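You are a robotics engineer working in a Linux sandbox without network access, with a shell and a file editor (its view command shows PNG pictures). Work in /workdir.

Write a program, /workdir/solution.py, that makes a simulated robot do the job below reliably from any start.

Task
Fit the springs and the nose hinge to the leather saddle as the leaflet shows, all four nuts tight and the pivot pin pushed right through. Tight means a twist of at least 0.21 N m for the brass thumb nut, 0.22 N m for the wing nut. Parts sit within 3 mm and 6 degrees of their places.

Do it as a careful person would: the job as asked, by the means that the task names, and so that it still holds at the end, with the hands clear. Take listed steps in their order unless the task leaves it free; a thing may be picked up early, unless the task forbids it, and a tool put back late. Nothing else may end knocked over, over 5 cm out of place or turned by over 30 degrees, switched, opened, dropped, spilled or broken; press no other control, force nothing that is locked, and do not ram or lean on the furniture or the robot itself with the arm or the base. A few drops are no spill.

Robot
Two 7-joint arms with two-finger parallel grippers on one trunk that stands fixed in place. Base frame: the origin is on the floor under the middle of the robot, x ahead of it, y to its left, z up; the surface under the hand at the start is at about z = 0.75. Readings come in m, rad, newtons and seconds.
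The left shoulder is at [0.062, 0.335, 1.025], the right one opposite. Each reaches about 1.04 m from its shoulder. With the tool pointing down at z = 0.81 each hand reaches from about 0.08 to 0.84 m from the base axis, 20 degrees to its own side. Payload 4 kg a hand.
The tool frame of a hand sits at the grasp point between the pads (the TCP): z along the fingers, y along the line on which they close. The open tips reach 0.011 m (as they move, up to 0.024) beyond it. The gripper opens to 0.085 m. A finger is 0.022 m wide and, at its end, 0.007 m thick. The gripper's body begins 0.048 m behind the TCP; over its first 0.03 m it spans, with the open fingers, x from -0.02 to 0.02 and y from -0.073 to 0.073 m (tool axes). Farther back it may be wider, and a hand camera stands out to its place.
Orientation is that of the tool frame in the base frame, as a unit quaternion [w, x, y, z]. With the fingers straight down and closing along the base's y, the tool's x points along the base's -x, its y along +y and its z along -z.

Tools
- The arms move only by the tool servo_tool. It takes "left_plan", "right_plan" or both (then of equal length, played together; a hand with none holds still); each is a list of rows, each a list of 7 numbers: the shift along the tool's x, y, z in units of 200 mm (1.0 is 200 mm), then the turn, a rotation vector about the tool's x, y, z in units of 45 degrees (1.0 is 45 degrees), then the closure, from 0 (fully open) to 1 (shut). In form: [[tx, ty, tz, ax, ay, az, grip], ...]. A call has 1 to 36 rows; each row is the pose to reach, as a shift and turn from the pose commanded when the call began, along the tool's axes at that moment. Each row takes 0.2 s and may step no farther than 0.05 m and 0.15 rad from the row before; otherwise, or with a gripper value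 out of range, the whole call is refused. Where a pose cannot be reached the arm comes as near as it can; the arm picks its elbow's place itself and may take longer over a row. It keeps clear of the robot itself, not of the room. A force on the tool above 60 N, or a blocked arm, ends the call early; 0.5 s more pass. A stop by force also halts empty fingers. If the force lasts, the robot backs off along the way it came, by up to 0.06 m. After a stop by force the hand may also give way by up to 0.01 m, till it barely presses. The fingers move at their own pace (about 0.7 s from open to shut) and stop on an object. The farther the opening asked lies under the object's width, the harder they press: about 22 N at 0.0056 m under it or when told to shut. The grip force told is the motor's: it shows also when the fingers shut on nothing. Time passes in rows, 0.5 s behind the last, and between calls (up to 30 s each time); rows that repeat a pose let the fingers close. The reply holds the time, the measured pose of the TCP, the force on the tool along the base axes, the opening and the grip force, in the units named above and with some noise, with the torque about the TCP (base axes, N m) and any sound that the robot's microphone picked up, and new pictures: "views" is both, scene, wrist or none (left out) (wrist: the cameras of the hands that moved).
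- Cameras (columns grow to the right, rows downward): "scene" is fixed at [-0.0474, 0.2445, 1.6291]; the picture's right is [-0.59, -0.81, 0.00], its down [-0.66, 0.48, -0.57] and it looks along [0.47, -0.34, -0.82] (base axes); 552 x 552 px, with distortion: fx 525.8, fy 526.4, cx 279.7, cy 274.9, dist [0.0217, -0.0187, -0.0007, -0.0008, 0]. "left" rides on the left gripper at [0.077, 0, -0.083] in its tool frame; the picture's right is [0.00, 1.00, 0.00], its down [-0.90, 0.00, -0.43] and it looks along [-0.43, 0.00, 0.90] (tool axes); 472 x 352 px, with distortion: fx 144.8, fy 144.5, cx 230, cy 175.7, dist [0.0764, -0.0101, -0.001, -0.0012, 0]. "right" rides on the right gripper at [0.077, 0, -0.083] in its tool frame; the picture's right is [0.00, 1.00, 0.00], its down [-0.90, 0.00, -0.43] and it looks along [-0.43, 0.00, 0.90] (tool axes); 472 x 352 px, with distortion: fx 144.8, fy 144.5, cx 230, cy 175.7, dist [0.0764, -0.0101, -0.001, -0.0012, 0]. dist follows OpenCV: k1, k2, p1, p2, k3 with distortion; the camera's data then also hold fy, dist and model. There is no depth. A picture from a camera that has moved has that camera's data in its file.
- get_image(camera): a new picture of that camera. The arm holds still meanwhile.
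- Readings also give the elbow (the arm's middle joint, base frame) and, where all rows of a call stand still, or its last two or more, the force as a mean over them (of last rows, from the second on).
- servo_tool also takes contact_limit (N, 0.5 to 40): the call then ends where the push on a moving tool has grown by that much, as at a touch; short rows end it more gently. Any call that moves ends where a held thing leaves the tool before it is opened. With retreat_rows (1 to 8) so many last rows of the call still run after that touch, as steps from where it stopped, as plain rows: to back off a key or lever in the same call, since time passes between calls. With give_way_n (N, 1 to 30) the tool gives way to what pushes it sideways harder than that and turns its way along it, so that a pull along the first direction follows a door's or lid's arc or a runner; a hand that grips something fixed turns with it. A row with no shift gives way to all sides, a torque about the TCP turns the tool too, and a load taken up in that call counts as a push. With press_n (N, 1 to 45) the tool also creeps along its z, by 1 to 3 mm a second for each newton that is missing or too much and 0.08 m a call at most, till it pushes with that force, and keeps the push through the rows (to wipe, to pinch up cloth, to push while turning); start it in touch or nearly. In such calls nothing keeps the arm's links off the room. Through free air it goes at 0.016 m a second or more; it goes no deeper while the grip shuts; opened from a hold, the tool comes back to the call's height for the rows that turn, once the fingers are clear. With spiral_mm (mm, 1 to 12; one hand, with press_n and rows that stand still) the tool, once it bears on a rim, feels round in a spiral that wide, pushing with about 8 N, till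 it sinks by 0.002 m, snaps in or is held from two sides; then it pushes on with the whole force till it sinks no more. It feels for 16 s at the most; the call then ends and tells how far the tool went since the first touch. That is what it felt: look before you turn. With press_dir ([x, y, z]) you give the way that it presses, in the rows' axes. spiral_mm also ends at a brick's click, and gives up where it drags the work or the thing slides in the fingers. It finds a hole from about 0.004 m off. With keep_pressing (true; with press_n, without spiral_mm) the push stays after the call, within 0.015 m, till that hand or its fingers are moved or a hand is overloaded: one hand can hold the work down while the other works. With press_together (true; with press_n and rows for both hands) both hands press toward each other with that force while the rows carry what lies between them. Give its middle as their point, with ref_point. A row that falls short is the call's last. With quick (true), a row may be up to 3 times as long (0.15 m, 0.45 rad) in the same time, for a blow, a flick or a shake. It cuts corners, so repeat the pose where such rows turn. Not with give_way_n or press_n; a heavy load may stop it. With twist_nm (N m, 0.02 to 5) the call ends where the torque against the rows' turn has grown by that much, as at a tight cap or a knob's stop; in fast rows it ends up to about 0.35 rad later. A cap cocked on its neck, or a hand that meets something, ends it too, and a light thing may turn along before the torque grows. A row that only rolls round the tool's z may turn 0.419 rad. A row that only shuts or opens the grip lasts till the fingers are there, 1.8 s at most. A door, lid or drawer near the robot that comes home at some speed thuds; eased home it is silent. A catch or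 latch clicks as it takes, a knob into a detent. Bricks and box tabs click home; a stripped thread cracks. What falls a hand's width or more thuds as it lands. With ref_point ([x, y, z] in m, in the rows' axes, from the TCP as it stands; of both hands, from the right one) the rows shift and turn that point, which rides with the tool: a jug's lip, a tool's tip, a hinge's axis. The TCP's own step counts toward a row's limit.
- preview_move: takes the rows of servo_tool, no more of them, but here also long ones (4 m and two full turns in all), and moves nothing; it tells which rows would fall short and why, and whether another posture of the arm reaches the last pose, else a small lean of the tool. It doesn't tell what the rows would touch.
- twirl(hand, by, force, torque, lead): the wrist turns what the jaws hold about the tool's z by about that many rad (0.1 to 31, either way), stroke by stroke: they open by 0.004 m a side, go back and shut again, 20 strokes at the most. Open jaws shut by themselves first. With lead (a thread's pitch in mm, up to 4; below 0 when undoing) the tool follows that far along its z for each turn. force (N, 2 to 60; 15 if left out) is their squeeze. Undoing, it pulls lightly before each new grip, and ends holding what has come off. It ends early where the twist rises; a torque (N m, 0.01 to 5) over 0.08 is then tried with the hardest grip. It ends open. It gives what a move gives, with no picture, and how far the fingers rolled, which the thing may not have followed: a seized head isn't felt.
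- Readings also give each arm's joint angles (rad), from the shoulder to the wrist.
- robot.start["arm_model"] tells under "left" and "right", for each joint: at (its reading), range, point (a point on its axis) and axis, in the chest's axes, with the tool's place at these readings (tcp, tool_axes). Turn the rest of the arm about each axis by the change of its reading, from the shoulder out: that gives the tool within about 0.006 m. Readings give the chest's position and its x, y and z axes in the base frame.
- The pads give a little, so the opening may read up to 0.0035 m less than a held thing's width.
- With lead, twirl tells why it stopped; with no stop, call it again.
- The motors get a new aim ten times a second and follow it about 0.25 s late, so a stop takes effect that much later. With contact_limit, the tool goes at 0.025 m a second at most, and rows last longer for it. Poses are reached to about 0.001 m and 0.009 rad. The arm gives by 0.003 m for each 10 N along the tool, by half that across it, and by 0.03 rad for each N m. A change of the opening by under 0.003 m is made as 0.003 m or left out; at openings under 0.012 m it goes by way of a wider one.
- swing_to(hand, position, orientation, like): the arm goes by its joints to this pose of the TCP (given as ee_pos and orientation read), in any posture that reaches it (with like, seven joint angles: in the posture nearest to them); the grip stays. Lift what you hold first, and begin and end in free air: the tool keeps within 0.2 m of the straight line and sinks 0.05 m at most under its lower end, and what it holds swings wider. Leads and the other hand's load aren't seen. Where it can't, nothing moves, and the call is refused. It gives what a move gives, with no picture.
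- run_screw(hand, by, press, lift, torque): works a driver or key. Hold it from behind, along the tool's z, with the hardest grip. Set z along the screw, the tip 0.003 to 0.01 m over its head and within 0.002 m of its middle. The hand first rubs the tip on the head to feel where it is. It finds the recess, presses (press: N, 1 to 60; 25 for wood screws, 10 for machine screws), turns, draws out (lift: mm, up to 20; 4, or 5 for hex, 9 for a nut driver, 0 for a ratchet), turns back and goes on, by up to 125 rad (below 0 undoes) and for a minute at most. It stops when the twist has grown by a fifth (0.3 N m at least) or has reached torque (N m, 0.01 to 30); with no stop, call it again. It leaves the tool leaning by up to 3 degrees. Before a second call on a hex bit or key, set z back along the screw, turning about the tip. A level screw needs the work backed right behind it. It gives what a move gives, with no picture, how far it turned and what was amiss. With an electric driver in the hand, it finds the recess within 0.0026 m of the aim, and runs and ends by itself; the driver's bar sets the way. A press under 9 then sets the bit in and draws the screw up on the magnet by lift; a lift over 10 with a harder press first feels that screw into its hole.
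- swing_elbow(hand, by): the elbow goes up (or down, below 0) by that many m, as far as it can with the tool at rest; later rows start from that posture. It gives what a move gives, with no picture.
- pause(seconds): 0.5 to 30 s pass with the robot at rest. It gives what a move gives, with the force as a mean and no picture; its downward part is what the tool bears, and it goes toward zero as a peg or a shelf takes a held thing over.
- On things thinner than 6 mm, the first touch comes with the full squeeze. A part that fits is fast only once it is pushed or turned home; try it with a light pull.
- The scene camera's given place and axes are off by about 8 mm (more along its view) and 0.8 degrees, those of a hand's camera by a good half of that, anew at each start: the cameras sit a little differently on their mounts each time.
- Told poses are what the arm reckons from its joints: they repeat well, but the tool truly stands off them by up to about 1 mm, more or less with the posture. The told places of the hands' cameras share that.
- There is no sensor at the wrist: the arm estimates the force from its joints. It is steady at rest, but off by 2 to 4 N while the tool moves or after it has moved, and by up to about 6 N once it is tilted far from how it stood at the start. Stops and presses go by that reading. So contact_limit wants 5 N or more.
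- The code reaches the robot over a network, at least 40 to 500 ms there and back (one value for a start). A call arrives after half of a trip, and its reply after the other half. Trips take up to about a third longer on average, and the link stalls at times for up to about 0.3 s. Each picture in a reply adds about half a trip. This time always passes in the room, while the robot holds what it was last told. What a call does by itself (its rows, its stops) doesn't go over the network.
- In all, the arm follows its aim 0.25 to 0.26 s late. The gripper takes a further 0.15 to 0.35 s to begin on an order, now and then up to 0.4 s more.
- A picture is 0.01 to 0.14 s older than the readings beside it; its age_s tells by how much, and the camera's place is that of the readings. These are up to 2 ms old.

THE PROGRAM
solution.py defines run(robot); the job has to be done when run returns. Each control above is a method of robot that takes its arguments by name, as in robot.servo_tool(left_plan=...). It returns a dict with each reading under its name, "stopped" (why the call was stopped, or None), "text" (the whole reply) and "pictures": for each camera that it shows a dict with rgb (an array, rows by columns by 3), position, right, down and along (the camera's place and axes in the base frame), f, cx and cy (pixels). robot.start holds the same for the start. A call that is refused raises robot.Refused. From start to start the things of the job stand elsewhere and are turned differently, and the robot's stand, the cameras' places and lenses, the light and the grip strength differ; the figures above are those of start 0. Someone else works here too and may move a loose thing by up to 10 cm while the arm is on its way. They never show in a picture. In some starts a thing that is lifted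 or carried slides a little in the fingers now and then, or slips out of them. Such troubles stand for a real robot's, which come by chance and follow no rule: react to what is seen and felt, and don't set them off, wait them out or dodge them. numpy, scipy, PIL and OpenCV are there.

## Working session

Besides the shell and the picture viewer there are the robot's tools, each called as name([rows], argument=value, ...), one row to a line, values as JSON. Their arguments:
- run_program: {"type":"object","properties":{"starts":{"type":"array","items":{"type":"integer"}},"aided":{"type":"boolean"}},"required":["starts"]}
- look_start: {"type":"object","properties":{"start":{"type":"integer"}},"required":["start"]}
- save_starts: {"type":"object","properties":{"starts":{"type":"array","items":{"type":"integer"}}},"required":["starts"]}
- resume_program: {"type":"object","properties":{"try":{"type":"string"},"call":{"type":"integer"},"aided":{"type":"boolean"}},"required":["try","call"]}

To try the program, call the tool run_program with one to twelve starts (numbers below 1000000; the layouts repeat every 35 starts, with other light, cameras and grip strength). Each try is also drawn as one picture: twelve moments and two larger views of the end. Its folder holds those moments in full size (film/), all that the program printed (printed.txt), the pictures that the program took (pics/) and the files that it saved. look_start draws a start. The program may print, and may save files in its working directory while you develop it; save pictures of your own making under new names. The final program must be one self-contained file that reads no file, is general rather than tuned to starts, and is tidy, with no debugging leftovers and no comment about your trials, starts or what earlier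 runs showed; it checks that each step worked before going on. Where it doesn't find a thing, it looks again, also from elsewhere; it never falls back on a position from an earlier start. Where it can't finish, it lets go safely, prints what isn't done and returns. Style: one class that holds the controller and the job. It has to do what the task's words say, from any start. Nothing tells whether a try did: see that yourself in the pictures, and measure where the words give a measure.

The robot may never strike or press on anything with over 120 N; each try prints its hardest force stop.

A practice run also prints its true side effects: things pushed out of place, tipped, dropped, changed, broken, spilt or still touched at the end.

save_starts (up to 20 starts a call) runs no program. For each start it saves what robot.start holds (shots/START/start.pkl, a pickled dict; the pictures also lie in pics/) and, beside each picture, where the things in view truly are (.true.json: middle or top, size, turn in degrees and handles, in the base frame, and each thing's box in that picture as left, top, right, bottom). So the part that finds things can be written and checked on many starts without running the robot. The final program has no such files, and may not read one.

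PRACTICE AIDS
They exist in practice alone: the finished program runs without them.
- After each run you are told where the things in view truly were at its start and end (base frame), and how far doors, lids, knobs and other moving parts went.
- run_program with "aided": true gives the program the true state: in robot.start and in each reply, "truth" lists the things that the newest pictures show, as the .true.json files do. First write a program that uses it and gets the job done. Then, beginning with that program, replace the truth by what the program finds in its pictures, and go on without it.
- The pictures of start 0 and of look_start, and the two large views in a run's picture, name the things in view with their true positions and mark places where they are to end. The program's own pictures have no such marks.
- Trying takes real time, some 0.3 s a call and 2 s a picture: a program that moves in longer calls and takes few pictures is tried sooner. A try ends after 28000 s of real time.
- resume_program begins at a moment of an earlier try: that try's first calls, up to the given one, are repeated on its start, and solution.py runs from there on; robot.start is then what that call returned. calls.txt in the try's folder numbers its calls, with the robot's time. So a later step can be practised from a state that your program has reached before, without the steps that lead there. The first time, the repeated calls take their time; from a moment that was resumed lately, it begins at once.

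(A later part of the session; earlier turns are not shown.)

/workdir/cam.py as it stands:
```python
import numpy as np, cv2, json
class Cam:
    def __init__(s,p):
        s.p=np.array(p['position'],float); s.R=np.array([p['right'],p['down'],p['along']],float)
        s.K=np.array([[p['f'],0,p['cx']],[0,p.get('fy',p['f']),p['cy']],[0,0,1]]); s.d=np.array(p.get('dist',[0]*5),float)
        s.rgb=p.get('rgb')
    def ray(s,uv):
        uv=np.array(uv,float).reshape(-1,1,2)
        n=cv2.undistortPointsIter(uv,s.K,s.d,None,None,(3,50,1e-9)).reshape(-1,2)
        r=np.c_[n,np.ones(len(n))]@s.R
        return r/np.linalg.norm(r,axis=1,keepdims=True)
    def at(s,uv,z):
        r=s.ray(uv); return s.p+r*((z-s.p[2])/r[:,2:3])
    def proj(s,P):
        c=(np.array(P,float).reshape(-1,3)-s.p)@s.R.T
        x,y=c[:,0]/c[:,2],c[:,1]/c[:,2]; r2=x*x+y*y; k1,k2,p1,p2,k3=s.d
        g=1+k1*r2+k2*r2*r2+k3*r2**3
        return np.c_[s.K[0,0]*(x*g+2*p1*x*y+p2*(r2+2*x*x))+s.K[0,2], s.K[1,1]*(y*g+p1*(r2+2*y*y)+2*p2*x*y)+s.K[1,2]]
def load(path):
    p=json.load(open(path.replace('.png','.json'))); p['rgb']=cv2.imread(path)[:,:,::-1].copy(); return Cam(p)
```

run_program(starts=[0], aided=true)

```text
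start 0: the program ran to its end; ended at 45 s after 21 calls; force stops 0; side effects: none; picture: runs/003_start0/film.png
truly, at the start (base frame, m): coil spring middle [0.655, 0.037, 0.769], turned -90.0 degrees; spring cup middle [0.761, 0.066, 0.757], turned -172.0 degrees; thick leather washer middle [0.44, 0.12, 0.77], turned -90.0 degrees; coil spring middle [0.565, 0.114, 0.794], turned 123.0 degrees; spring cup middle [0.299, 0.14, 0.757], turned 141.0 degrees; thick leather washer middle [0.44, 0.055, 0.77], turned -90.0 degrees; spring cross bar middle [0.473, -0.56, 0.783], turned -11.0 degrees; thick leather washer middle [0.375, 0.12, 0.77], turned -90.0 degrees; hinge spacer middle [0.511, 0.128, 0.765], turned 155.0 degrees; thick leather washer middle [0.375, 0.055, 0.77], turned -90.0 degrees; hinge spacer middle [0.726, 0.149, 0.755], turned 16.0 degrees; nose hinge middle [0.493, -0.477, 0.782], turned -86.0 degrees; pivot block middle [0.622, -0.35, 0.787], turned -1.0 degrees; pivot pin middle [0.623, -0.413, 0.78], turned -86.0 degrees; brass thumb nut middle [0.575, 0.197, 0.767], turned -90.0 degrees; brass thumb nut middle [0.507, 0.197, 0.767], turned -90.0 degrees
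truly, at the end (base frame, m): coil spring middle [0.655, 0.037, 0.769], turned -90.0 degrees; spring cup middle [0.761, 0.066, 0.757], turned -172.0 degrees; thick leather washer middle [0.44, 0.12, 0.77], turned -90.0 degrees; coil spring middle [0.565, 0.114, 0.794], turned 123.0 degrees; spring cup middle [0.299, 0.14, 0.757], turned 141.0 degrees; thick leather washer middle [0.44, 0.055, 0.77], turned -90.0 degrees; spring cross bar middle [0.473, -0.56, 0.783], turned -11.0 degrees; thick leather washer middle [0.375, 0.12, 0.77], turned -90.0 degrees; hinge spacer middle [0.511, 0.128, 0.765], turned 155.0 degrees; thick leather washer middle [0.375, 0.055, 0.77], turned -90.0 degrees; hinge spacer middle [0.726, 0.149, 0.755], turned 16.0 degrees; nose hinge middle [0.493, -0.477, 0.782], turned -86.0 degrees; pivot block middle [0.622, -0.35, 0.787], turned -1.0 degrees; pivot pin middle [0.623, -0.413, 0.78], turned -86.0 degrees; brass thumb nut middle [0.575, 0.197, 0.767], turned -90.0 degrees; brass thumb nut middle [0.507, 0.197, 0.767], turned -90.0 degrees
0.   0.11] None F [0.1, 0.2, 1.9] w 0.0851 t 43.1
[{'name': 'coil spring', 'centre': [0.655, 0.037, 0.769], 'size': [0.038, 0.038, 0.068], 'yaw': -90.0, 'tilt': 90, 'foot_top_z': [0.744, 0.794]}, {'name': 'spring cup', 'centre': [0.761, 0.066, 0.757], 'size': [0.042, 0.042, 0.014], 'yaw': -172.0, 'tilt': 0, 'foot_top_z': [0.75, 0.764]}, {'name': 'thick leather washer', 'centre': [0.44, 0.12, 0.77], 'size': [0.028, 0.028, 0.006], 'yaw': -90.0, 'tilt': 0, 'foot_top_z': [0.767, 0.773]}, {'name': 'coil spring', 'centre': [0.565, 0.114, 0.794], 'size': [0.038, 0.038, 0.068], 'yaw': 123.0, 'tilt': 0, 'foot_top_z': [0.76, 0.828]}, {'name': 'spring cup', 'centre': [0.299, 0.14, 0.757], 'size': [0.042, 0.042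, 0.014], 'yaw': 141.0, 'tilt': 0, 'foot_top_z': [0.75, 0.764]}, {'name': 'thick leather washer', 'centre': [0.44, 0.055, 0.77], 'size': [0.028, 0.028, 0.006], 'yaw': -90.0, 'tilt': 0, 'foot_top_z': [0.767, 0.773]}, {'name': 'spring cross bar', 'centre': [0.473, -0.56, 0.783], 'size': [0.188, 0.028, 0.032], 'yaw': -11.0, 'tilt': 5, 'foot_top_z': [0.759, 0.807]}, {'name': 'thick leather washer', 'centre': [0.375, 0.12, 0.77], 'size': [0.028, 0.028, 0.006], 'yaw': -90.0, 'tilt': 0, 'foot_top_z': [0.767, 0.773]}, {'name': 'hinge spacer', 'centre': [0.511, 0.128, 0.765], 'size': [0.018, 0.018, 0.011], 'yaw': 155.0, 'tilt': 0, 'foot_top_z': [0.76, 0.771]}, {'name': 'thick leather washer', 'centre': [0.375, 0.055, 0.77], 'size': [0.028, 0.028, 0.006], 'yaw': -90.0, 'tilt': 0, 'foot_top_z': [0.767, 0.773]}, {'name': 'hinge spacer', 'centre': [0.726, 0.149, 0.755], 'size': [0.018, 0.018, 0.011], 'yaw': 16.0, 'tilt': 0, 'foot_top_z': [0.75, 0.761]}, {'name': 'nose hinge', 'centre': [0.493, -0.477, 0.782], 'size': [0.038, 0.145, 0.028], 'yaw': -86.0, 'tilt': 0, 'foot_top_z': [0.768, 0.796]}, {'name': 'pivot block', 'centre': [0.622, -0.35, 0.787], 'size': [0.027, 0.024, 0.054], 'yaw': -1.0, 'tilt': 0, 'foot_top_z': [0.76, 0.814]}, {'name': 'pivot pin', 'centre': [0.623, -0.413, 0.78], 'size': [0.068, 0.017, 0.017], 'yaw': -86.0, 'tilt': 0, 'foot_top_z': [0.771, 0.789]}, {'name': 'brass thumb nut', 'centre': [0.575, 0.197, 0.767], 'size': [0.028, 0.028, 0.015], 'yaw': -90.0, 'tilt': 0, 'foot_top_z': [0.76, 0.775]}, {'name': 'brass thumb nut', 'centre': [0.507, 0.197, 0.767], 'size': [0.028, 0.028, 0.015], 'yaw': -90.0, 'tilt': 0, 'foot_top_z': [0.76, 0.775]}]
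right go [ 0.66 -0.4   0.85] err mm [ 0.2 -0.2 -0.2] deg [0.11 0.34 0.  ] None F [-0.8, -0.9, 1.1] w 0.0851 t 45.1
```

```bash
cd /workdir; ls runs/003_start0 runs/003_start0/*/; cut -c1-330 runs/003_start0/printed.txt; head -5 runs/003_start0/calls.txt | cut -c1-300; python3 -c "
import cv2,numpy as np,glob
f=sorted(glob.glob('runs/003_start0/pics/*right.png'))
print(f)
"
```

```text
runs/003_start0:
calls.txt
film
film.png
pics
printed.txt
solution.py

runs/003_start0/film/:
00_0s.png
01_7s.png
02_7s.png
03_12s.png
04_18s.png
05_24s.png
06_24s.png
07_29s.png
08_38s.png
09_45s.png
10_45s.png
11_45s.png

runs/003_start0/pics/:
000_left.json
000_left.png
000_right.json
000_right.png
000_scene.json
000_scene.png
003_right.json
003_right.png
005_right.json
005_right.png
006_right.json
006_right.png
007_right.json
007_right.png
009_right.json
009_right.png
010_right.json
010_right.png
011_right.json
011_right.png
013_right.json
013_right.png
014_right.json
014_right.png
015_right.json
015_right.png
017_right.json
017_right.png
018_right.json
018_right.png
020_right.json
020_right.png
021_right.json
021_right.png
022_right.json
022_right.png
025_right.json
025_right.png
026_right.json
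026_right.png
027_right.json
027_right.png
[{'name': 'coil spring', 'centre': [0.655, 0.037, 0.769], 'size': [0.038, 0.038, 0.068], 'yaw': -90.0, 'tilt': 90, 'foot_top_z': [0.744, 0.794]}, {'name': 'spring cup', 'centre': [0.761, 0.066, 0.757], 'size': [0.042, 0.042, 0.014], 'yaw': -172.0, 'tilt': 0, 'foot_top_z': [0.75, 0.764]}, {'name': 'thick leather washer', 'centre'
left go [0.45 0.35 1.05] err mm [-0.3  0.3  0.1] deg [-0.11 -0.11  0.  ] None F [2.3, -0.7, -0.1] w 0.0851 t 2.3
right go [ 0.68 -0.2   1.05] err mm [-0.1  0.4  0.2] deg [ 0.15 -0.03 -0.05] None F [4.1, -1.8, 0.4] w 0.0851 t 4.9
right go [ 0.8552 -0.05    1.0062] err mm [ 0.4 -0.3 -0.2] deg [ 0.06  0.08 -0.36] None F [3.1, -2.5, 0.9] w 0.0851 t 7.0
right go [ 0.8552 -0.13    1.0062] err mm [0.6 0.2 0.5] deg [ 0.04 -0.03  0.41] None F [3.7, -0.8, -0.6] w 0.0851 t 9.1
right go [ 0.8552 -0.21    1.0062] err mm [-0.1 -0.2  0. ] deg [-0.15 -0.44  0.05] None F [3.6, -0.3, 0.0] w 0.0851 t 10.7
right go [ 0.8552 -0.29    1.0062] err mm [-0.6  0.  -0.1] deg [ 0.05  0.33 -0.1 ] None F [4.7, -1.7, 0.1] w 0.0851 t 12.2
right go [ 0.8552 -0.37    1.0062] err mm [ 0.7  0.3 -0.1] deg [-0.05  0.23  0.1 ] None F [3.7, -0.5, -0.2] w 0.0851 t 13.7
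right go [ 0.8152 -0.05    0.9369] err mm [ 0.6 -2.   0.5] deg [-0.2  -0.13 -0.11] None F [4.0, -2.2, -0.2] w 0.0851 t 17.1
right go [ 0.8152 -0.13    0.9369] err mm [-0.5  1.2 -0.2] deg [-0.05 -0.03  0.1 ] None F [2.1, 1.0, -1.2] w 0.0851 t 18.5
right go [ 0.8152 -0.21    0.9369] err mm [-0.   0.5 -0.4] deg [ 0.25 -0.03  0.26] None F [3.5, 0.3, -0.4] w 0.0851 t 19.9
right go [ 0.8152 -0.29    0.9369] err mm [-0.   1.6 -0.9] deg [ 0.16  0.08 -0.31] None F [4.4, -1.3, 0.1] w 0.0851 t 22.1
right go [ 0.8152 -0.37    0.9369] err mm [-0.4 -1.1 -0.5] deg [-0.3  -0.28 -0.16] None F [2.9, -1.0, 0.8] w 0.0851 t 23.7
right go [ 0.7752 -0.05    0.8676] err mm [-0.1 -2.2  3.1] deg [0.   0.08 0.  ] None F [4.4, 0.0, 0.2] w 0.0851 t 27.1
right go [ 0.7752 -0.13    0.8676] err mm [-0.1  1.9 -1.6] deg [ 0.05  0.08 -0.1 ] None F [4.9, 0.8, 0.3] w 0.0851 t 29.3
right go [ 0.7752 -0.21    0.8676] err mm [ 0.1 -0.2  0.2] deg [0.1  0.08 0.05] None F [4.7, -0.4, 1.7] w 0.0851 t 30.9
right go [ 0.7752 -0.29    0.8676] err mm [ 0.3  0.  -0.5] deg [0.   0.08 0.  ] None F [4.0, -0.5, -1.1] w 0.0851 t 32.5
right go [ 0.7752 -0.37    0.8676] err mm [-0.  -0.1  0.4] deg [-0.    0.08  0.26] None F [3.2, -1.8, 0.1] w 0.0851 t 34.0
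clock: 34.0
left_ee_pos: [0.4501, 0.3498, 1.0503]
left_orientation: [0.0, 0.001, 1.0, 0.0]
left_contact_force: [0.9, 1.9, -0.2]
left_moment: [-0.24, 0.15, -0.08]
left_grip_width: 0.0851
left_gripper_force: 0.1
left_joint angles: [-0.475, 0.248, -0.539, 1.599, 0.129, 1.332, 3.061]
left_elbow: [0.146, 0.3813, 1.4339]
right_ee_pos: [0.7752, -0.3701, 0.868]
right_orientation: [0.461, -0.002, 0.887, 0.001]
right_contact_force: [3.2, -1.8, 0.1]
right_moment: [0.22, 0.32, 0.25]
right_grip_width: 0.0851
right_gripper_force: 0.1
right_joint angles: [-0.576, 0.997, -0.801, 1.78, 2.546, 0.571, 1.103]
right_elbow: [0.3499, -0.5269, 1.257]
right joints allow a turn about the tool's z of: [5.76, -2.793]
chest position: [-0.0, -0.0002, 1.0248]
chest axes: [[1.0, -0.0001, 0.0], [0.0001, 1.0, 0.0], [0.0, 0.0, 1.0]]
dict_keys(['stopped', 'text', 'clock', 'left_ee_pos', 'left_orientation', 'left_contact_force', 'left_moment', 'left_grip_width', 'left_gripper_force', 'left_joint angles', 'left_elbow', 'right_ee_pos', 'right_orientation', 'right_contact_force', 'right_moment', 'right_grip_width', 'right_gripper_force', 'right_joint angles', 'r
[{'name': 'coil spring', 'centre': [0.655, 0.037, 0.769], 'size': [0.038, 0.038, 0.068], 'yaw': -90.0, 'tilt': 90, 'foot_top_z': [0.744, 0.794]}, {'name': 'spring cup', 'centre': [0.761, 0.066, 0.757], 'size': [0.042, 0.042, 0.014], 'yaw': -172.0, 'tilt': 0, 'foot_top_z': [0.75, 0.764]}, {'name': 'thick leather washer', 'centre'
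right go [ 0.6  -0.2   1.05] err mm [-0.7  0.3 -0.8] deg [ 0.23 -0.23 -0.11] None F [0.5, -0.2, 0.6] w 0.0851 t 38.4
right go [ 0.5  -0.17  0.92] err mm [ 0.6 -0.4  0.1] deg [-0.34  0.   -0.11] None F [-0.5, 0.8, 0.2] w 0.0851 t 40.8
[{'name': 'coil spring', 'centre': [0.655, 0.037, 0.769], 'size': [0.038, 0.038, 0.068], 'yaw': -90.0, 'tilt': 90, 'foot_top_z': [0.744, 0.794]}, {'name': 'spring cup', 'centre': [0.761, 0.066, 0.757], 'size': [0.042, 0.042, 0.014], 'yaw': -172.0, 'tilt': 0, 'foot_top_z': [0.75, 0.764]}, {'name': 'thick leather washer', 'centre'
right go [ 0.48 -0.42  0.84] err mm [ 0.5 -0.3 -0.5] deg [0.34 0.   0.11] None F [0.1, 0.2, 1.9] w 0.0851 t 43.1
[{'name': 'coil spring', 'centre': [0.655, 0.037, 0.769], 'size': [0.038, 0.038, 0.068], 'yaw': -90.0, 'tilt': 90, 'foot_top_z': [0.744, 0.794]}, {'name': 'spring cup', 'centre': [0.761, 0.066, 0.757], 'size': [0.042, 0.042, 0.014], 'yaw': -172.0, 'tilt': 0, 'foot_top_z': [0.75, 0.764]}, {'name': 'thick leather washer', 'centre'
right go [ 0.66 -0.4   0.85] err mm [ 0.2 -0.2 -0.2] deg [0.11 0.34 0.  ] None F [-0.8, -0.9, 1.1] w 0.0851 t 45.1
1 2.3 s servo_tool
2 4.9 s servo_tool
3 7.0 s servo_tool
4 9.1 s servo_tool
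5 10.7 s servo_tool
['runs/003_start0/pics/000_right.png', 'runs/003_start0/pics/003_right.png', 'runs/003_start0/pics/005_right.png', 'runs/003_start0/pics/006_right.png', 'runs/003_start0/pics/007_right.png', 'runs/003_start0/pics/009_right.png', 'runs/003_start0/pics/010_right.png', 'runs/003_start0/pics/011_right.png', 'runs/003_start0/pics/013_right.png', 'runs/003_start0/pics/014_right.png', 'runs/003_start0/pics/015_right.png', 'runs/003_start0/pics/017_right.png', 'runs/003_start0/pics/018_right.png', 'runs/003_start0/pics/020_right.png', 'runs/003_start0/pics/021_right.png', 'runs/003_start0/pics/022_right.png', 'runs/003_start0/pics/025_right.png', 'runs/003_start0/pics/026_right.png', 'runs/003_start0/pics/027_right.png']
```

```bash
cd /workdir && python3 -c "
from cam import *
import glob
f=sorted(glob.glob('runs/003_start0/pics/*right.png'))[1:16]
up=np.array([0.5,0,0.866])
ys=np.arange(0.02,-0.43,-0.00025); ss=np.arange(0.31,0,-0.00025)
Y,S=np.meshgrid(ys,ss)
P=np.stack([0.76+S*0.5,Y,0.75+S*0.866],-1).reshape(-1,3)
ims=[]
for g in f:
    c=load(g)
    ims.append(cv2.resize(c.rgb[110:270,130:330,::-1],None,fx=2,fy=2,interpolation=cv2.INTER_CUBIC))
cv2.imwrite('v/a.png',np.vstack([np.hstack(ims[i*5:i*5+5]) for i in range(3)]))
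"
```

```text
(no output)
```

View /workdir/v/a.png

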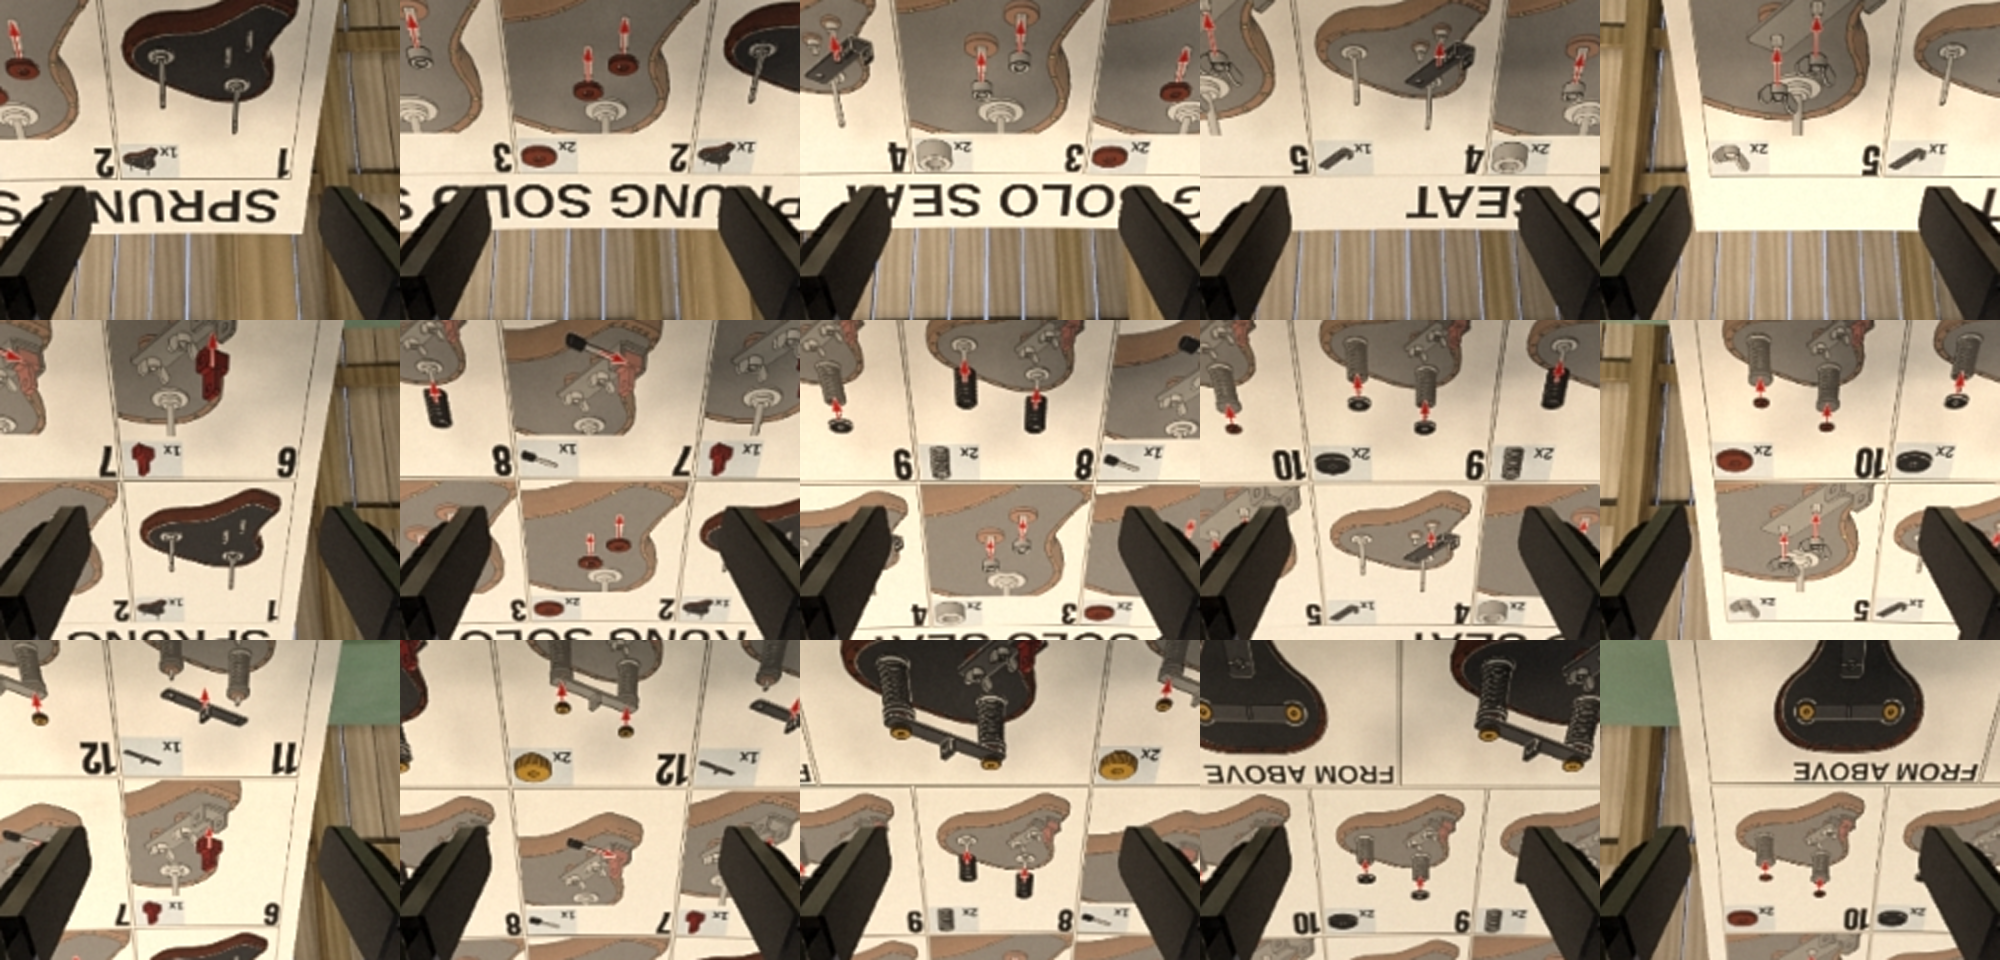

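```bash
cd /workdir && python3 -c "
from cam import *
import glob
f=sorted(glob.glob('runs/003_start0/pics/*right.png'))[1:]
ims=[]
for i in (3,4,5,6,7,8,9,10,11,12,13,14):
    c=load(f[i])
    y0=105 if i<5 else 85 if i<10 else 75
    ims.append(cv2.resize(c.rgb[y0:y0+110,175:285,::-1][::-1,::-1],None,fx=4,fy=4,interpolation=cv2.INTER_CUBIC))
cv2.imwrite('v/a.png',np.vstack([np.hstack(ims[i*4:i*4+4]) for i in range(3)]))
cv2.imwrite('v/b.png',np.vstack([cv2.resize(cv2.imread(g)[:230],None,fx=2.5,fy=2.5,interpolation=cv2.INTER_CUBIC) for g in f[15:]]))
"
```

```text
(no output)
```

View /workdir/v/a.png

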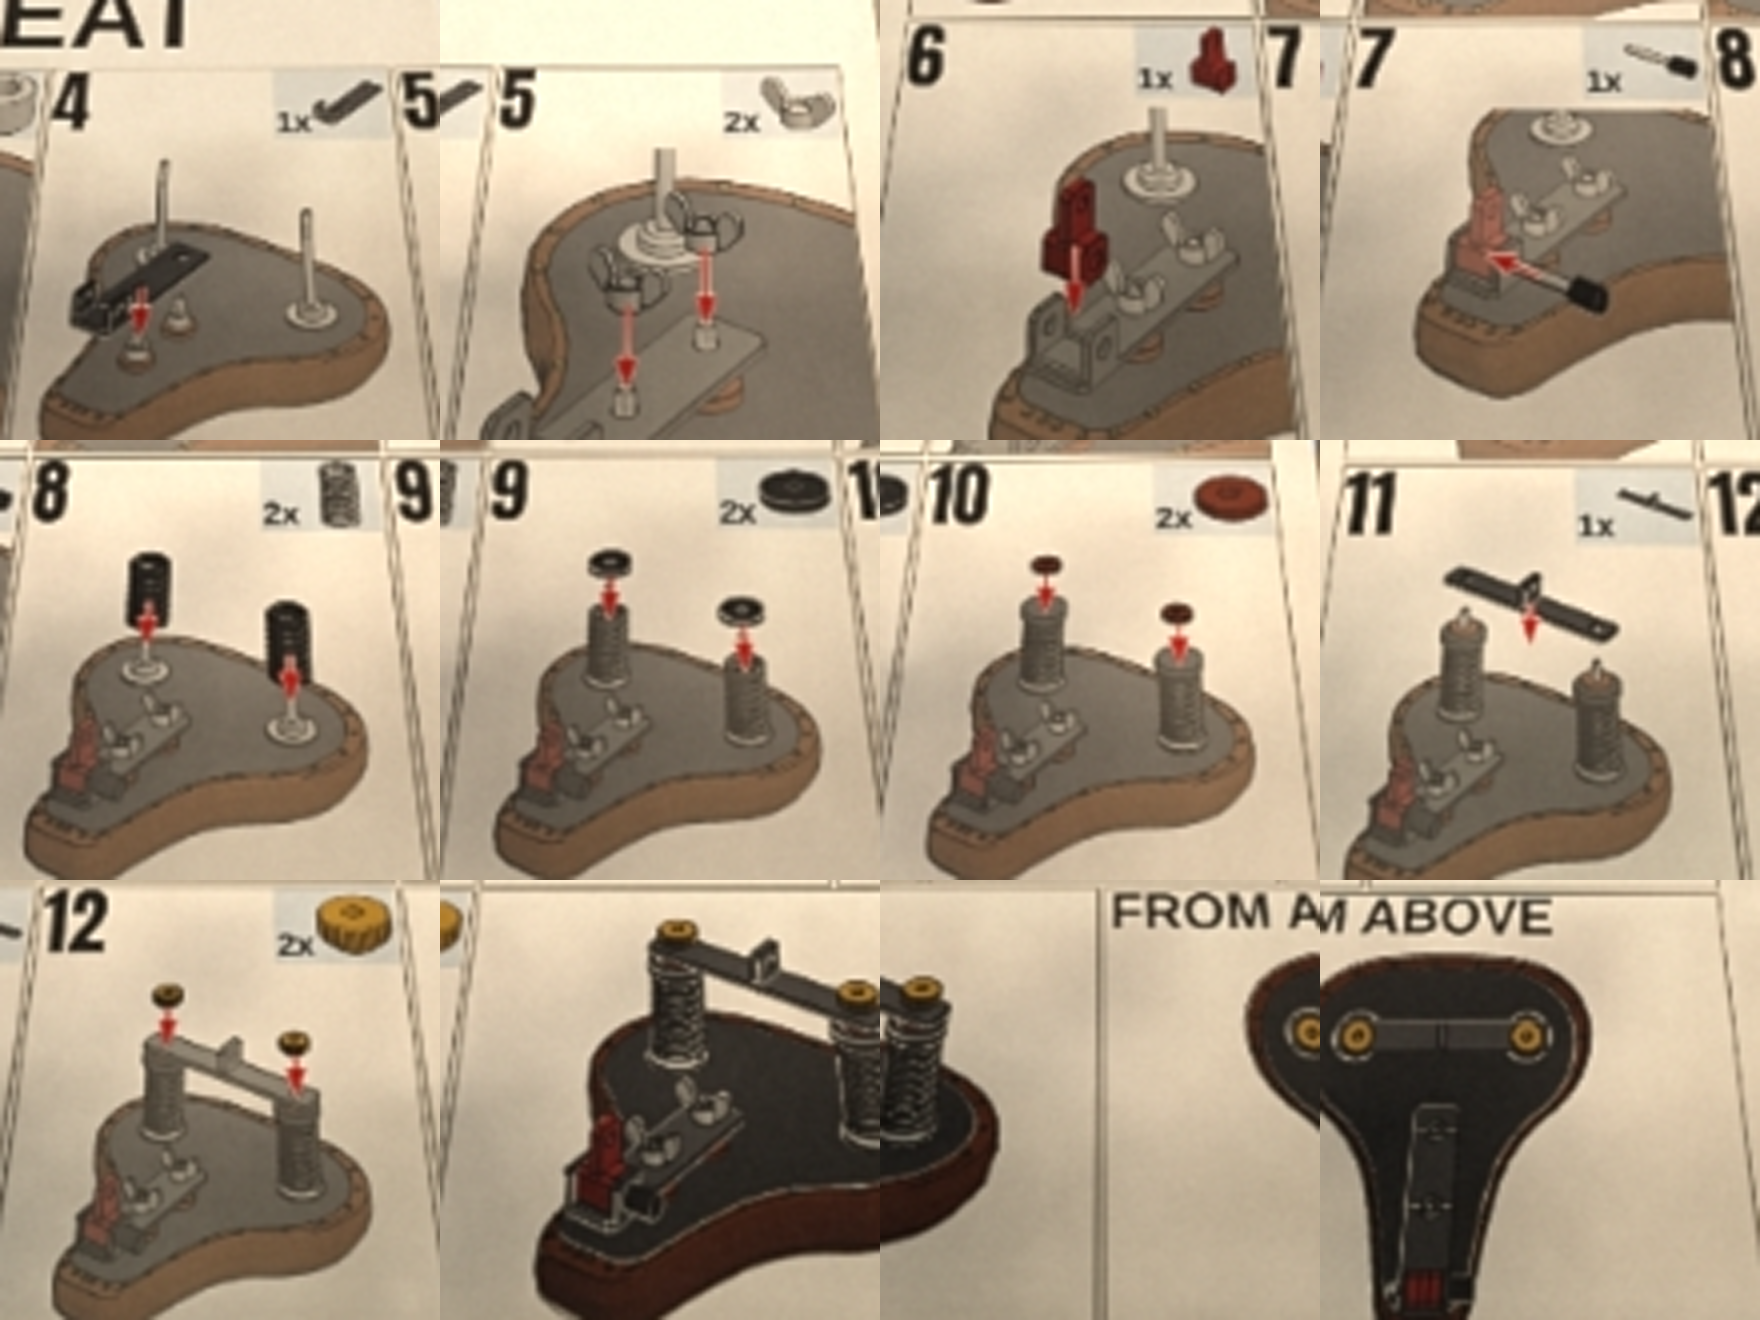

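View /workdir/v/b.png

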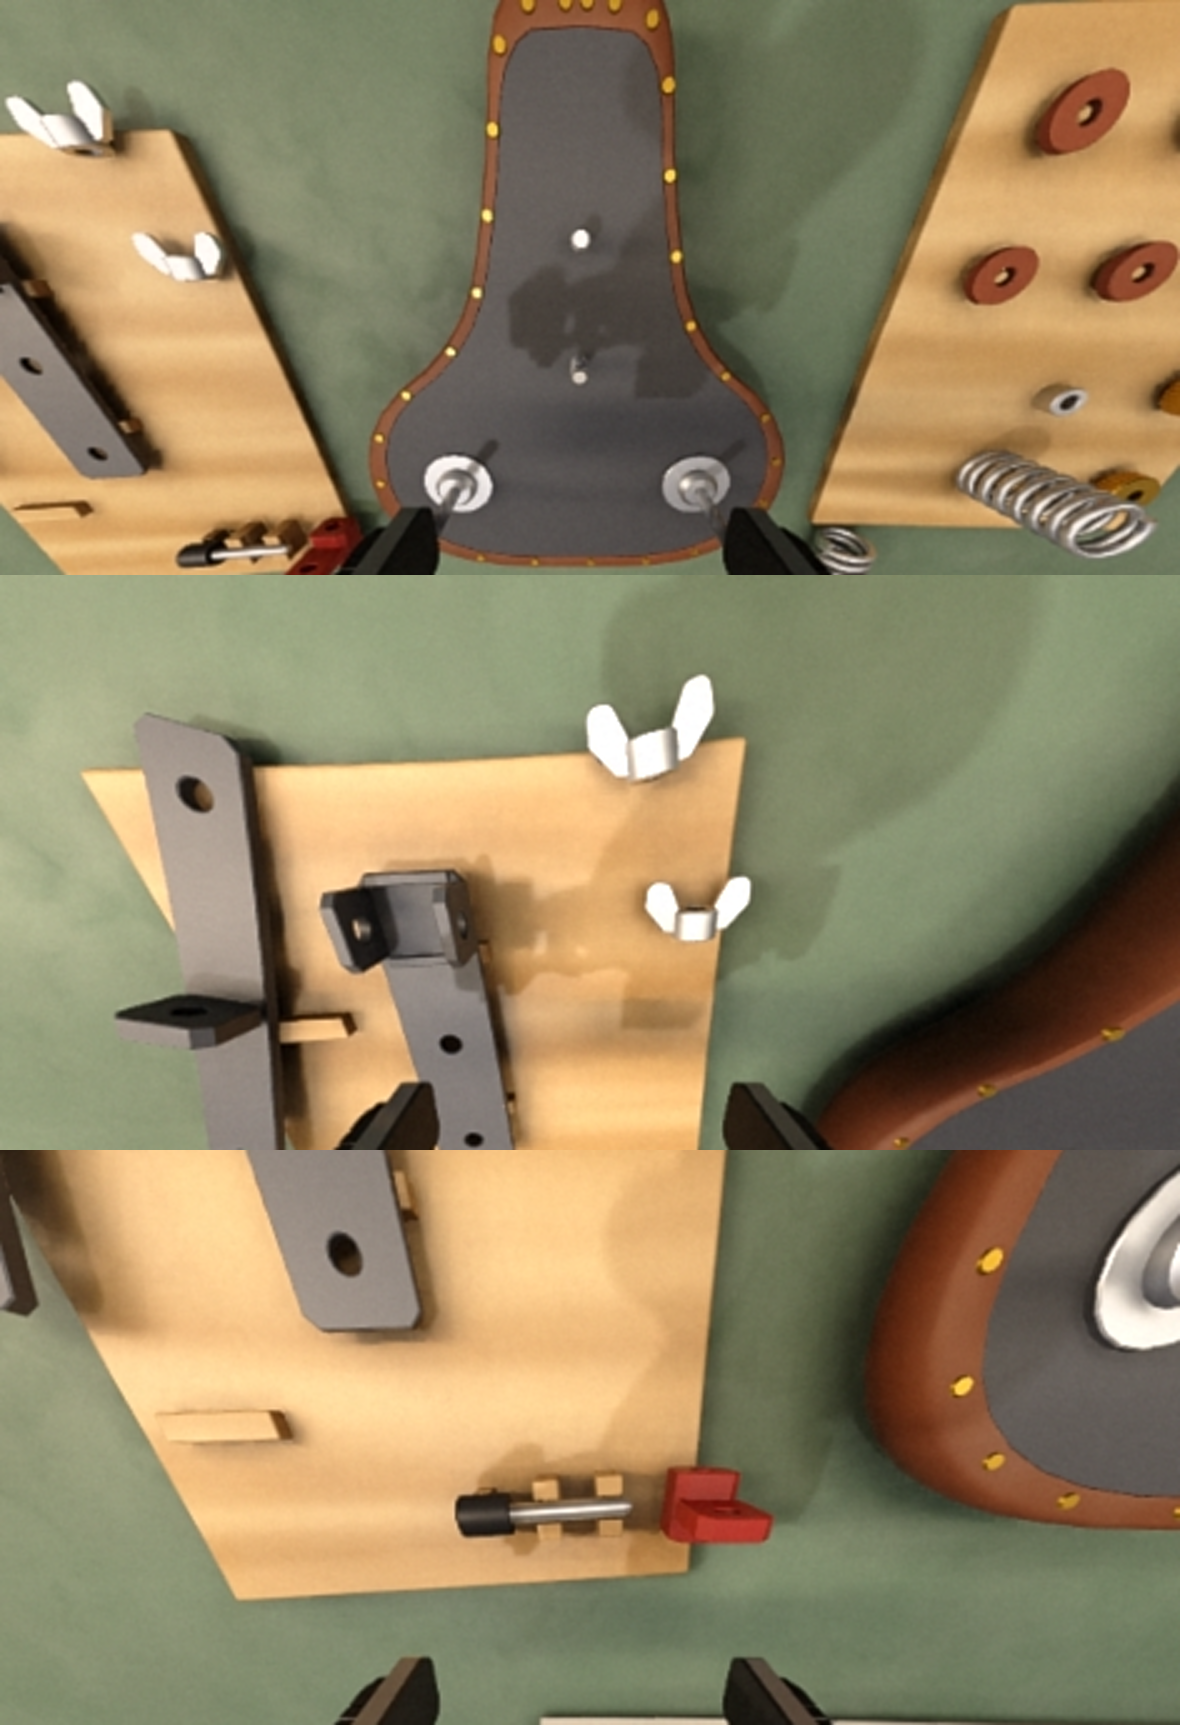

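```bash
cd /workdir
cat > lib0.py <<'E'
import numpy as np, cv2, pickle
from scipy.spatial.transform import Rotation as Rot
D=np.pi/180
def rz(a): return Rot.from_rotvec([0,0,a]).as_matrix()
def ry(a): return Rot.from_rotvec([0,a,0]).as_matrix()
def rx(a): return Rot.from_rotvec([a,0,0]).as_matrix()
DN=np.diag([1.,-1,-1])
CAM=np.array([0.077,0,-0.083])
def ori(yaw,tilt=0,roll=0): return rz(yaw*D)@ry(tilt*D)@rx(roll*D)@DN   # tilt>0: camera side goes down
class B:
    def __init__(s,robot):
        s.r=robot; s.last=robot.start; s.grip={h:max(0,1-s.last[h+'_grip_width']/0.085) for h in('left','right')}
        s.ang={}
        for h,c in (('left',-30),('right',30)):
            y,t,r=Rot.from_matrix(s.pose(h)[1]@DN).as_euler('ZYX',degrees=True)
            s.ang[h]=np.array([(y-c+180)%360-180+c,t,r])
        s.shots=[]
    def pose(s,h):
        q=s.last[h+'_orientation']; return np.array(s.last[h+'_ee_pos']),Rot.from_quat([q[1],q[2],q[3],q[0]]).as_matrix()
    def go(s,h,p,ang=None,grip=None,tag=None,step=0.045,quiet=False,hold=0,**kw):
        p0,R0=s.pose(h); a0=s.ang[h]; p=np.array(p,float)
        a1=a0 if ang is None else np.array((list(np.atleast_1d(ang))+[0,0])[:3],float)
        if grip is not None: s.grip[h]=grip
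        g=float(np.clip(s.grip[h],0,1))
        n=int(max(1,np.ceil(np.linalg.norm(p-p0)/step),np.ceil(np.linalg.norm(a1-a0)/7)))
        if n>34:
            s.go(h,(p+p0)/2,(a0+a1)/2,quiet=True); return s.go(h,p,a1,tag=tag,quiet=quiet,hold=hold,**kw)
        rows=[list(R0.T@(p-p0)*i/n/0.2)+list(Rot.from_matrix(R0.T@ori(*(a0+(a1-a0)*i/n))).as_rotvec()/(np.pi/4))+[g] for i in range(1,n+1)]
        rows+=rows[-1:]*(hold or (1 if tag else 0))
        s.last=s.r.servo_tool(**{h+'_plan':[[float(x) for x in r] for r in rows]},views='wrist' if tag else 'none',**kw)
        s.ang[h]=a1
        p1,R1=s.pose(h)
        if tag: s.keep(h,tag)
        if not quiet: print(h,tag or '',np.round(p,4),a1,'err',np.round((p1-p)*1e3,1),np.round(Rot.from_matrix(R1@ori(*a1).T).as_rotvec()/D,2),s.last['stopped'],'F',s.last[h+'_contact_force'],'w',s.last[h+'_grip_width'],s.last[h+'_gripper_force'],'t',s.last['clock'])
        return s.last
    def keep(s,h,tag):
        d=dict(s.last['pictures'][h]); d.update(hand=h,tag=tag,pose=s.pose(h),width=s.last[h+'_grip_width'],q=s.last[h+'_joint angles'],truth=s.last.get('truth')); s.shots.append(d)
    def save(s): pickle.dump(s.shots,open('shots.pkl','wb'))
E
cat lib0.py > solution.py; cat >> solution.py <<'E'
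def run(robot):
    b=B(robot)
    def look(h,tag,c,z,ang,off=0.06):
        R=ori(*ang); ray=R@np.array([-0.2,0,1.])
        camz=z+(R@CAM)[2]; cam=np.array(c)-ray*(c[2]-camz)/ray[2]
        b.go(h,cam-R@CAM,ang,tag=tag)
    b.go('left',[0.45,0.35,1.05],-120)
    S=[0.48,-0.168,0.79]
    for ang,z in (((180,),0.95),((135,20),0.95),((90,),0.94),((90,25),0.94),((45,-15),0.95),((0,),0.94),((0,),1.03),((-45,15),0.95),((-90,),0.94),((-90,25),0.94)):
        look('right','saddle',S,z,ang)
    b.go('right',[0.45,-0.45,0.95],-90)
    for tag,c,z in (('wing',[0.44,-0.372,0.77],0.815),('hinge',[0.47,-0.477,0.78],0.83),('bar',[0.473,-0.56,0.78],0.83),('pin',[0.623,-0.39,0.78],0.835)):
        for ang in ((-90,0),(0,0),(90,20),(170,25)) if tag in('wing','bar') else ((170,25),(90,20),(0,15),(-90,0)):
            if tag=='pin' and ang[0]==170: ang=(170,10)
            look('right',tag,c,z,ang)
    b.go('right',b.pose('right')[0]+[0,0,0.15],-90)
    b.go('right',[0.45,-0.45,1.05],0)
    S=[0.46,-0.14,0.79]
    for ang,z in (((-170,),0.95),((-90,),0.94),((0,),0.96),((90,),0.94)):
        look('left','saddle',S,z,ang)
    b.go('left',[0.45,0.1,0.96],90)
    for tag,c,z,angs in (('cup',[0.299,0.14,0.76],0.795,((90,30),(0,0))),('washer',[0.44,0.12,0.77],0.80,((0,0),(-90,25))),('nut',[0.507,0.17,0.77],0.80,((-120,0),)),('spring',[0.565,0.114,0.79],0.855,((-150,25),(0,0),(90,20))),('lying',[0.655,0.037,0.77],0.855,((90,0),(0,0)))):
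        for ang in angs:
            if tag=='spring' and ang[0]==-150: b.go('left',b.pose('left')[0]+[0,0,0.06])
            look('left',tag,c,z,ang)
    b.go('left',[0.42,0.17,0.87],0)
    for g in (0.25,0.5,0.65,0.8,1.0): b.go('left',[0.42,0.17,0.87],0,grip=g,tag='fingers')
    b.save()
E
```

```text
(no output)
```

run_program(starts=[0])

```text
start 0: the program crashed; ended at 57 s after 21 calls; force stops 0; side effects: none; picture: runs/004_start0/film.png
truly, at the start (base frame, m): coil spring middle [0.655, 0.037, 0.769], turned -90.0 degrees; spring cup middle [0.761, 0.066, 0.757], turned -172.0 degrees; thick leather washer middle [0.44, 0.12, 0.77], turned -90.0 degrees; coil spring middle [0.565, 0.114, 0.794], turned 123.0 degrees; spring cup middle [0.299, 0.14, 0.757], turned 141.0 degrees; thick leather washer middle [0.44, 0.055, 0.77], turned -90.0 degrees; spring cross bar middle [0.473, -0.56, 0.783], turned -11.0 degrees; thick leather washer middle [0.375, 0.12, 0.77], turned -90.0 degrees; hinge spacer middle [0.511, 0.128, 0.765], turned 155.0 degrees; thick leather washer middle [0.375, 0.055, 0.77], turned -90.0 degrees; hinge spacer middle [0.726, 0.149, 0.755], turned 16.0 degrees; nose hinge middle [0.493, -0.477, 0.782], turned -86.0 degrees; pivot block middle [0.622, -0.35, 0.787], turned -1.0 degrees; pivot pin middle [0.623, -0.413, 0.78], turned -86.0 degrees; brass thumb nut middle [0.575, 0.197, 0.767], turned -90.0 degrees; brass thumb nut middle [0.507, 0.197, 0.767], turned -90.0 degrees
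truly, at the end (base frame, m): coil spring middle [0.655, 0.037, 0.769], turned -90.0 degrees; spring cup middle [0.761, 0.066, 0.757], turned -172.0 degrees; thick leather washer middle [0.44, 0.12, 0.77], turned -90.0 degrees; coil spring middle [0.565, 0.114, 0.794], turned 123.0 degrees; spring cup middle [0.299, 0.14, 0.757], turned 141.0 degrees; thick leather washer middle [0.44, 0.055, 0.77], turned -90.0 degrees; spring cross bar middle [0.473, -0.56, 0.783], turned -11.0 degrees; thick leather washer middle [0.375, 0.12, 0.77], turned -90.0 degrees; hinge spacer middle [0.511, 0.128, 0.765], turned 155.0 degrees; thick leather washer middle [0.375, 0.055, 0.77], turned -90.0 degrees; hinge spacer middle [0.726, 0.149, 0.755], turned 16.0 degrees; nose hinge middle [0.493, -0.477, 0.782], turned -86.0 degrees; pivot block middle [0.622, -0.35, 0.787], turned -1.0 degrees; pivot pin middle [0.623, -0.413, 0.78], turned -86.0 degrees; brass thumb nut middle [0.575, 0.197, 0.767], turned -90.0 degrees; brass thumb nut middle [0.507, 0.197, 0.767], turned -90.0 degrees
 w 0.0851 0.1 t 22.1
right saddle [ 0.48   -0.1376  0.94  ] [-90.   0.   0.] err [-0.7  0.1 -0.8] [ 0.   -0.16  0.16] None F [1.4, -0.5, 1.8] w 0.0851 0.0 t 24.8
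right saddle [ 0.48   -0.2047  0.94  ] [-90.  25.   0.] err [0.5 0.  0.5] [ 0.07  0.25 -0.03] None F [2.0, -0.9, 0.6] w 0.0851 0.0 t 26.8
right  [ 0.45 -0.45  0.95] [-90.   0.   0.] err [-1.3 -0.7  0.8] [ 0.08 -0.24 -0.16] None F [0.9, 1.1, 1.5] w 0.0851 0.1 t 29.1
right wing [ 0.44   -0.3206  0.815 ] [-90.   0.   0.] err [ 0.1  1.3 -1.7] [-0.08  0.24 -0.08] None F [1.0, -0.5, 1.4] w 0.0851 0.1 t 31.1
right wing [ 0.3886 -0.372   0.815 ] [0. 0. 0.] err [ 0.4 -0.7  0.6] [ 0.   -0.23  0.11] None F [-0.4, 0.7, 0.7] w 0.0851 0.1 t 35.0
right wing [ 0.44  -0.414  0.815] [90. 20.  0.] err [-0.4 -0.4  0.2] [-0.03  0.17  0.05] None F [0.9, 0.5, 0.9] w 0.0851 0.0 t 39.0
right wing [ 0.4798 -0.379   0.815 ] [170.  25.   0.] err [-0.1  0.2 -0.5] [-0.11 -0.05 -0.13] None F [-0.8, -0.7, 1.1] w 0.0851 0.0 t 42.6
right hinge [ 0.5062 -0.4834  0.83  ] [170.  25.   0.] err [0.3 0.7 0.3] [ 0.12 -0.04 -0.08] None F [1.4, -0.3, 1.3] w 0.0851 0.1 t 45.0
right hinge [ 0.47   -0.5159  0.83  ] [90. 20.  0.] err [ 0.3 -0.9 -0.2] [-0.27  0.09  0.07] None F [1.0, 0.4, 1.9] w 0.0851 0.0 t 48.6
right hinge [ 0.4287 -0.477   0.83  ] [ 0. 15.  0.] err [-0.1  0.1  0.1] [0.36 0.06 0.07] None F [0.6, -0.7, 1.9] w 0.0851 0.1 t 52.4
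right hinge [ 0.47   -0.4266  0.83  ] [-90.   0.   0.] err [-6.6 -4.2  0.9] [ 1.46 -0.32  8.92] None F [-0.3, -0.3, 1.5] w 0.0851 0.0 t 56.6
Traceback (most recent call last):
  File "solution.py", line 53, in run
    look('right',tag,c,z,ang)
    ~~~~^^^^^^^^^^^^^^^^^^^^^
  File "solution.py", line 44, in look
    b.go(h,cam-R@CAM,ang,tag=tag)
    ~~~~^^^^^^^^^^^^^^^^^^^^^^^^^
  File "solution.py", line 30, in go
    s.last=s.r.servo_tool(**{h+'_plan':[[float(x) for x in r] for r in rows]},views='wrist' if tag else 'none',**kw)
           ~~~~~~~~~~~~~~^^^^^^^^^^^^^^^^^^^^^^^^^^^^^^^^^^^^^^^^^^^^^^^^^^^^^^^^^^^^^^^^^^^^^^^^^^^^^^^^^^^^^^^^^^^
Refused: row 1 steps farther than a row can; nothing moved
```

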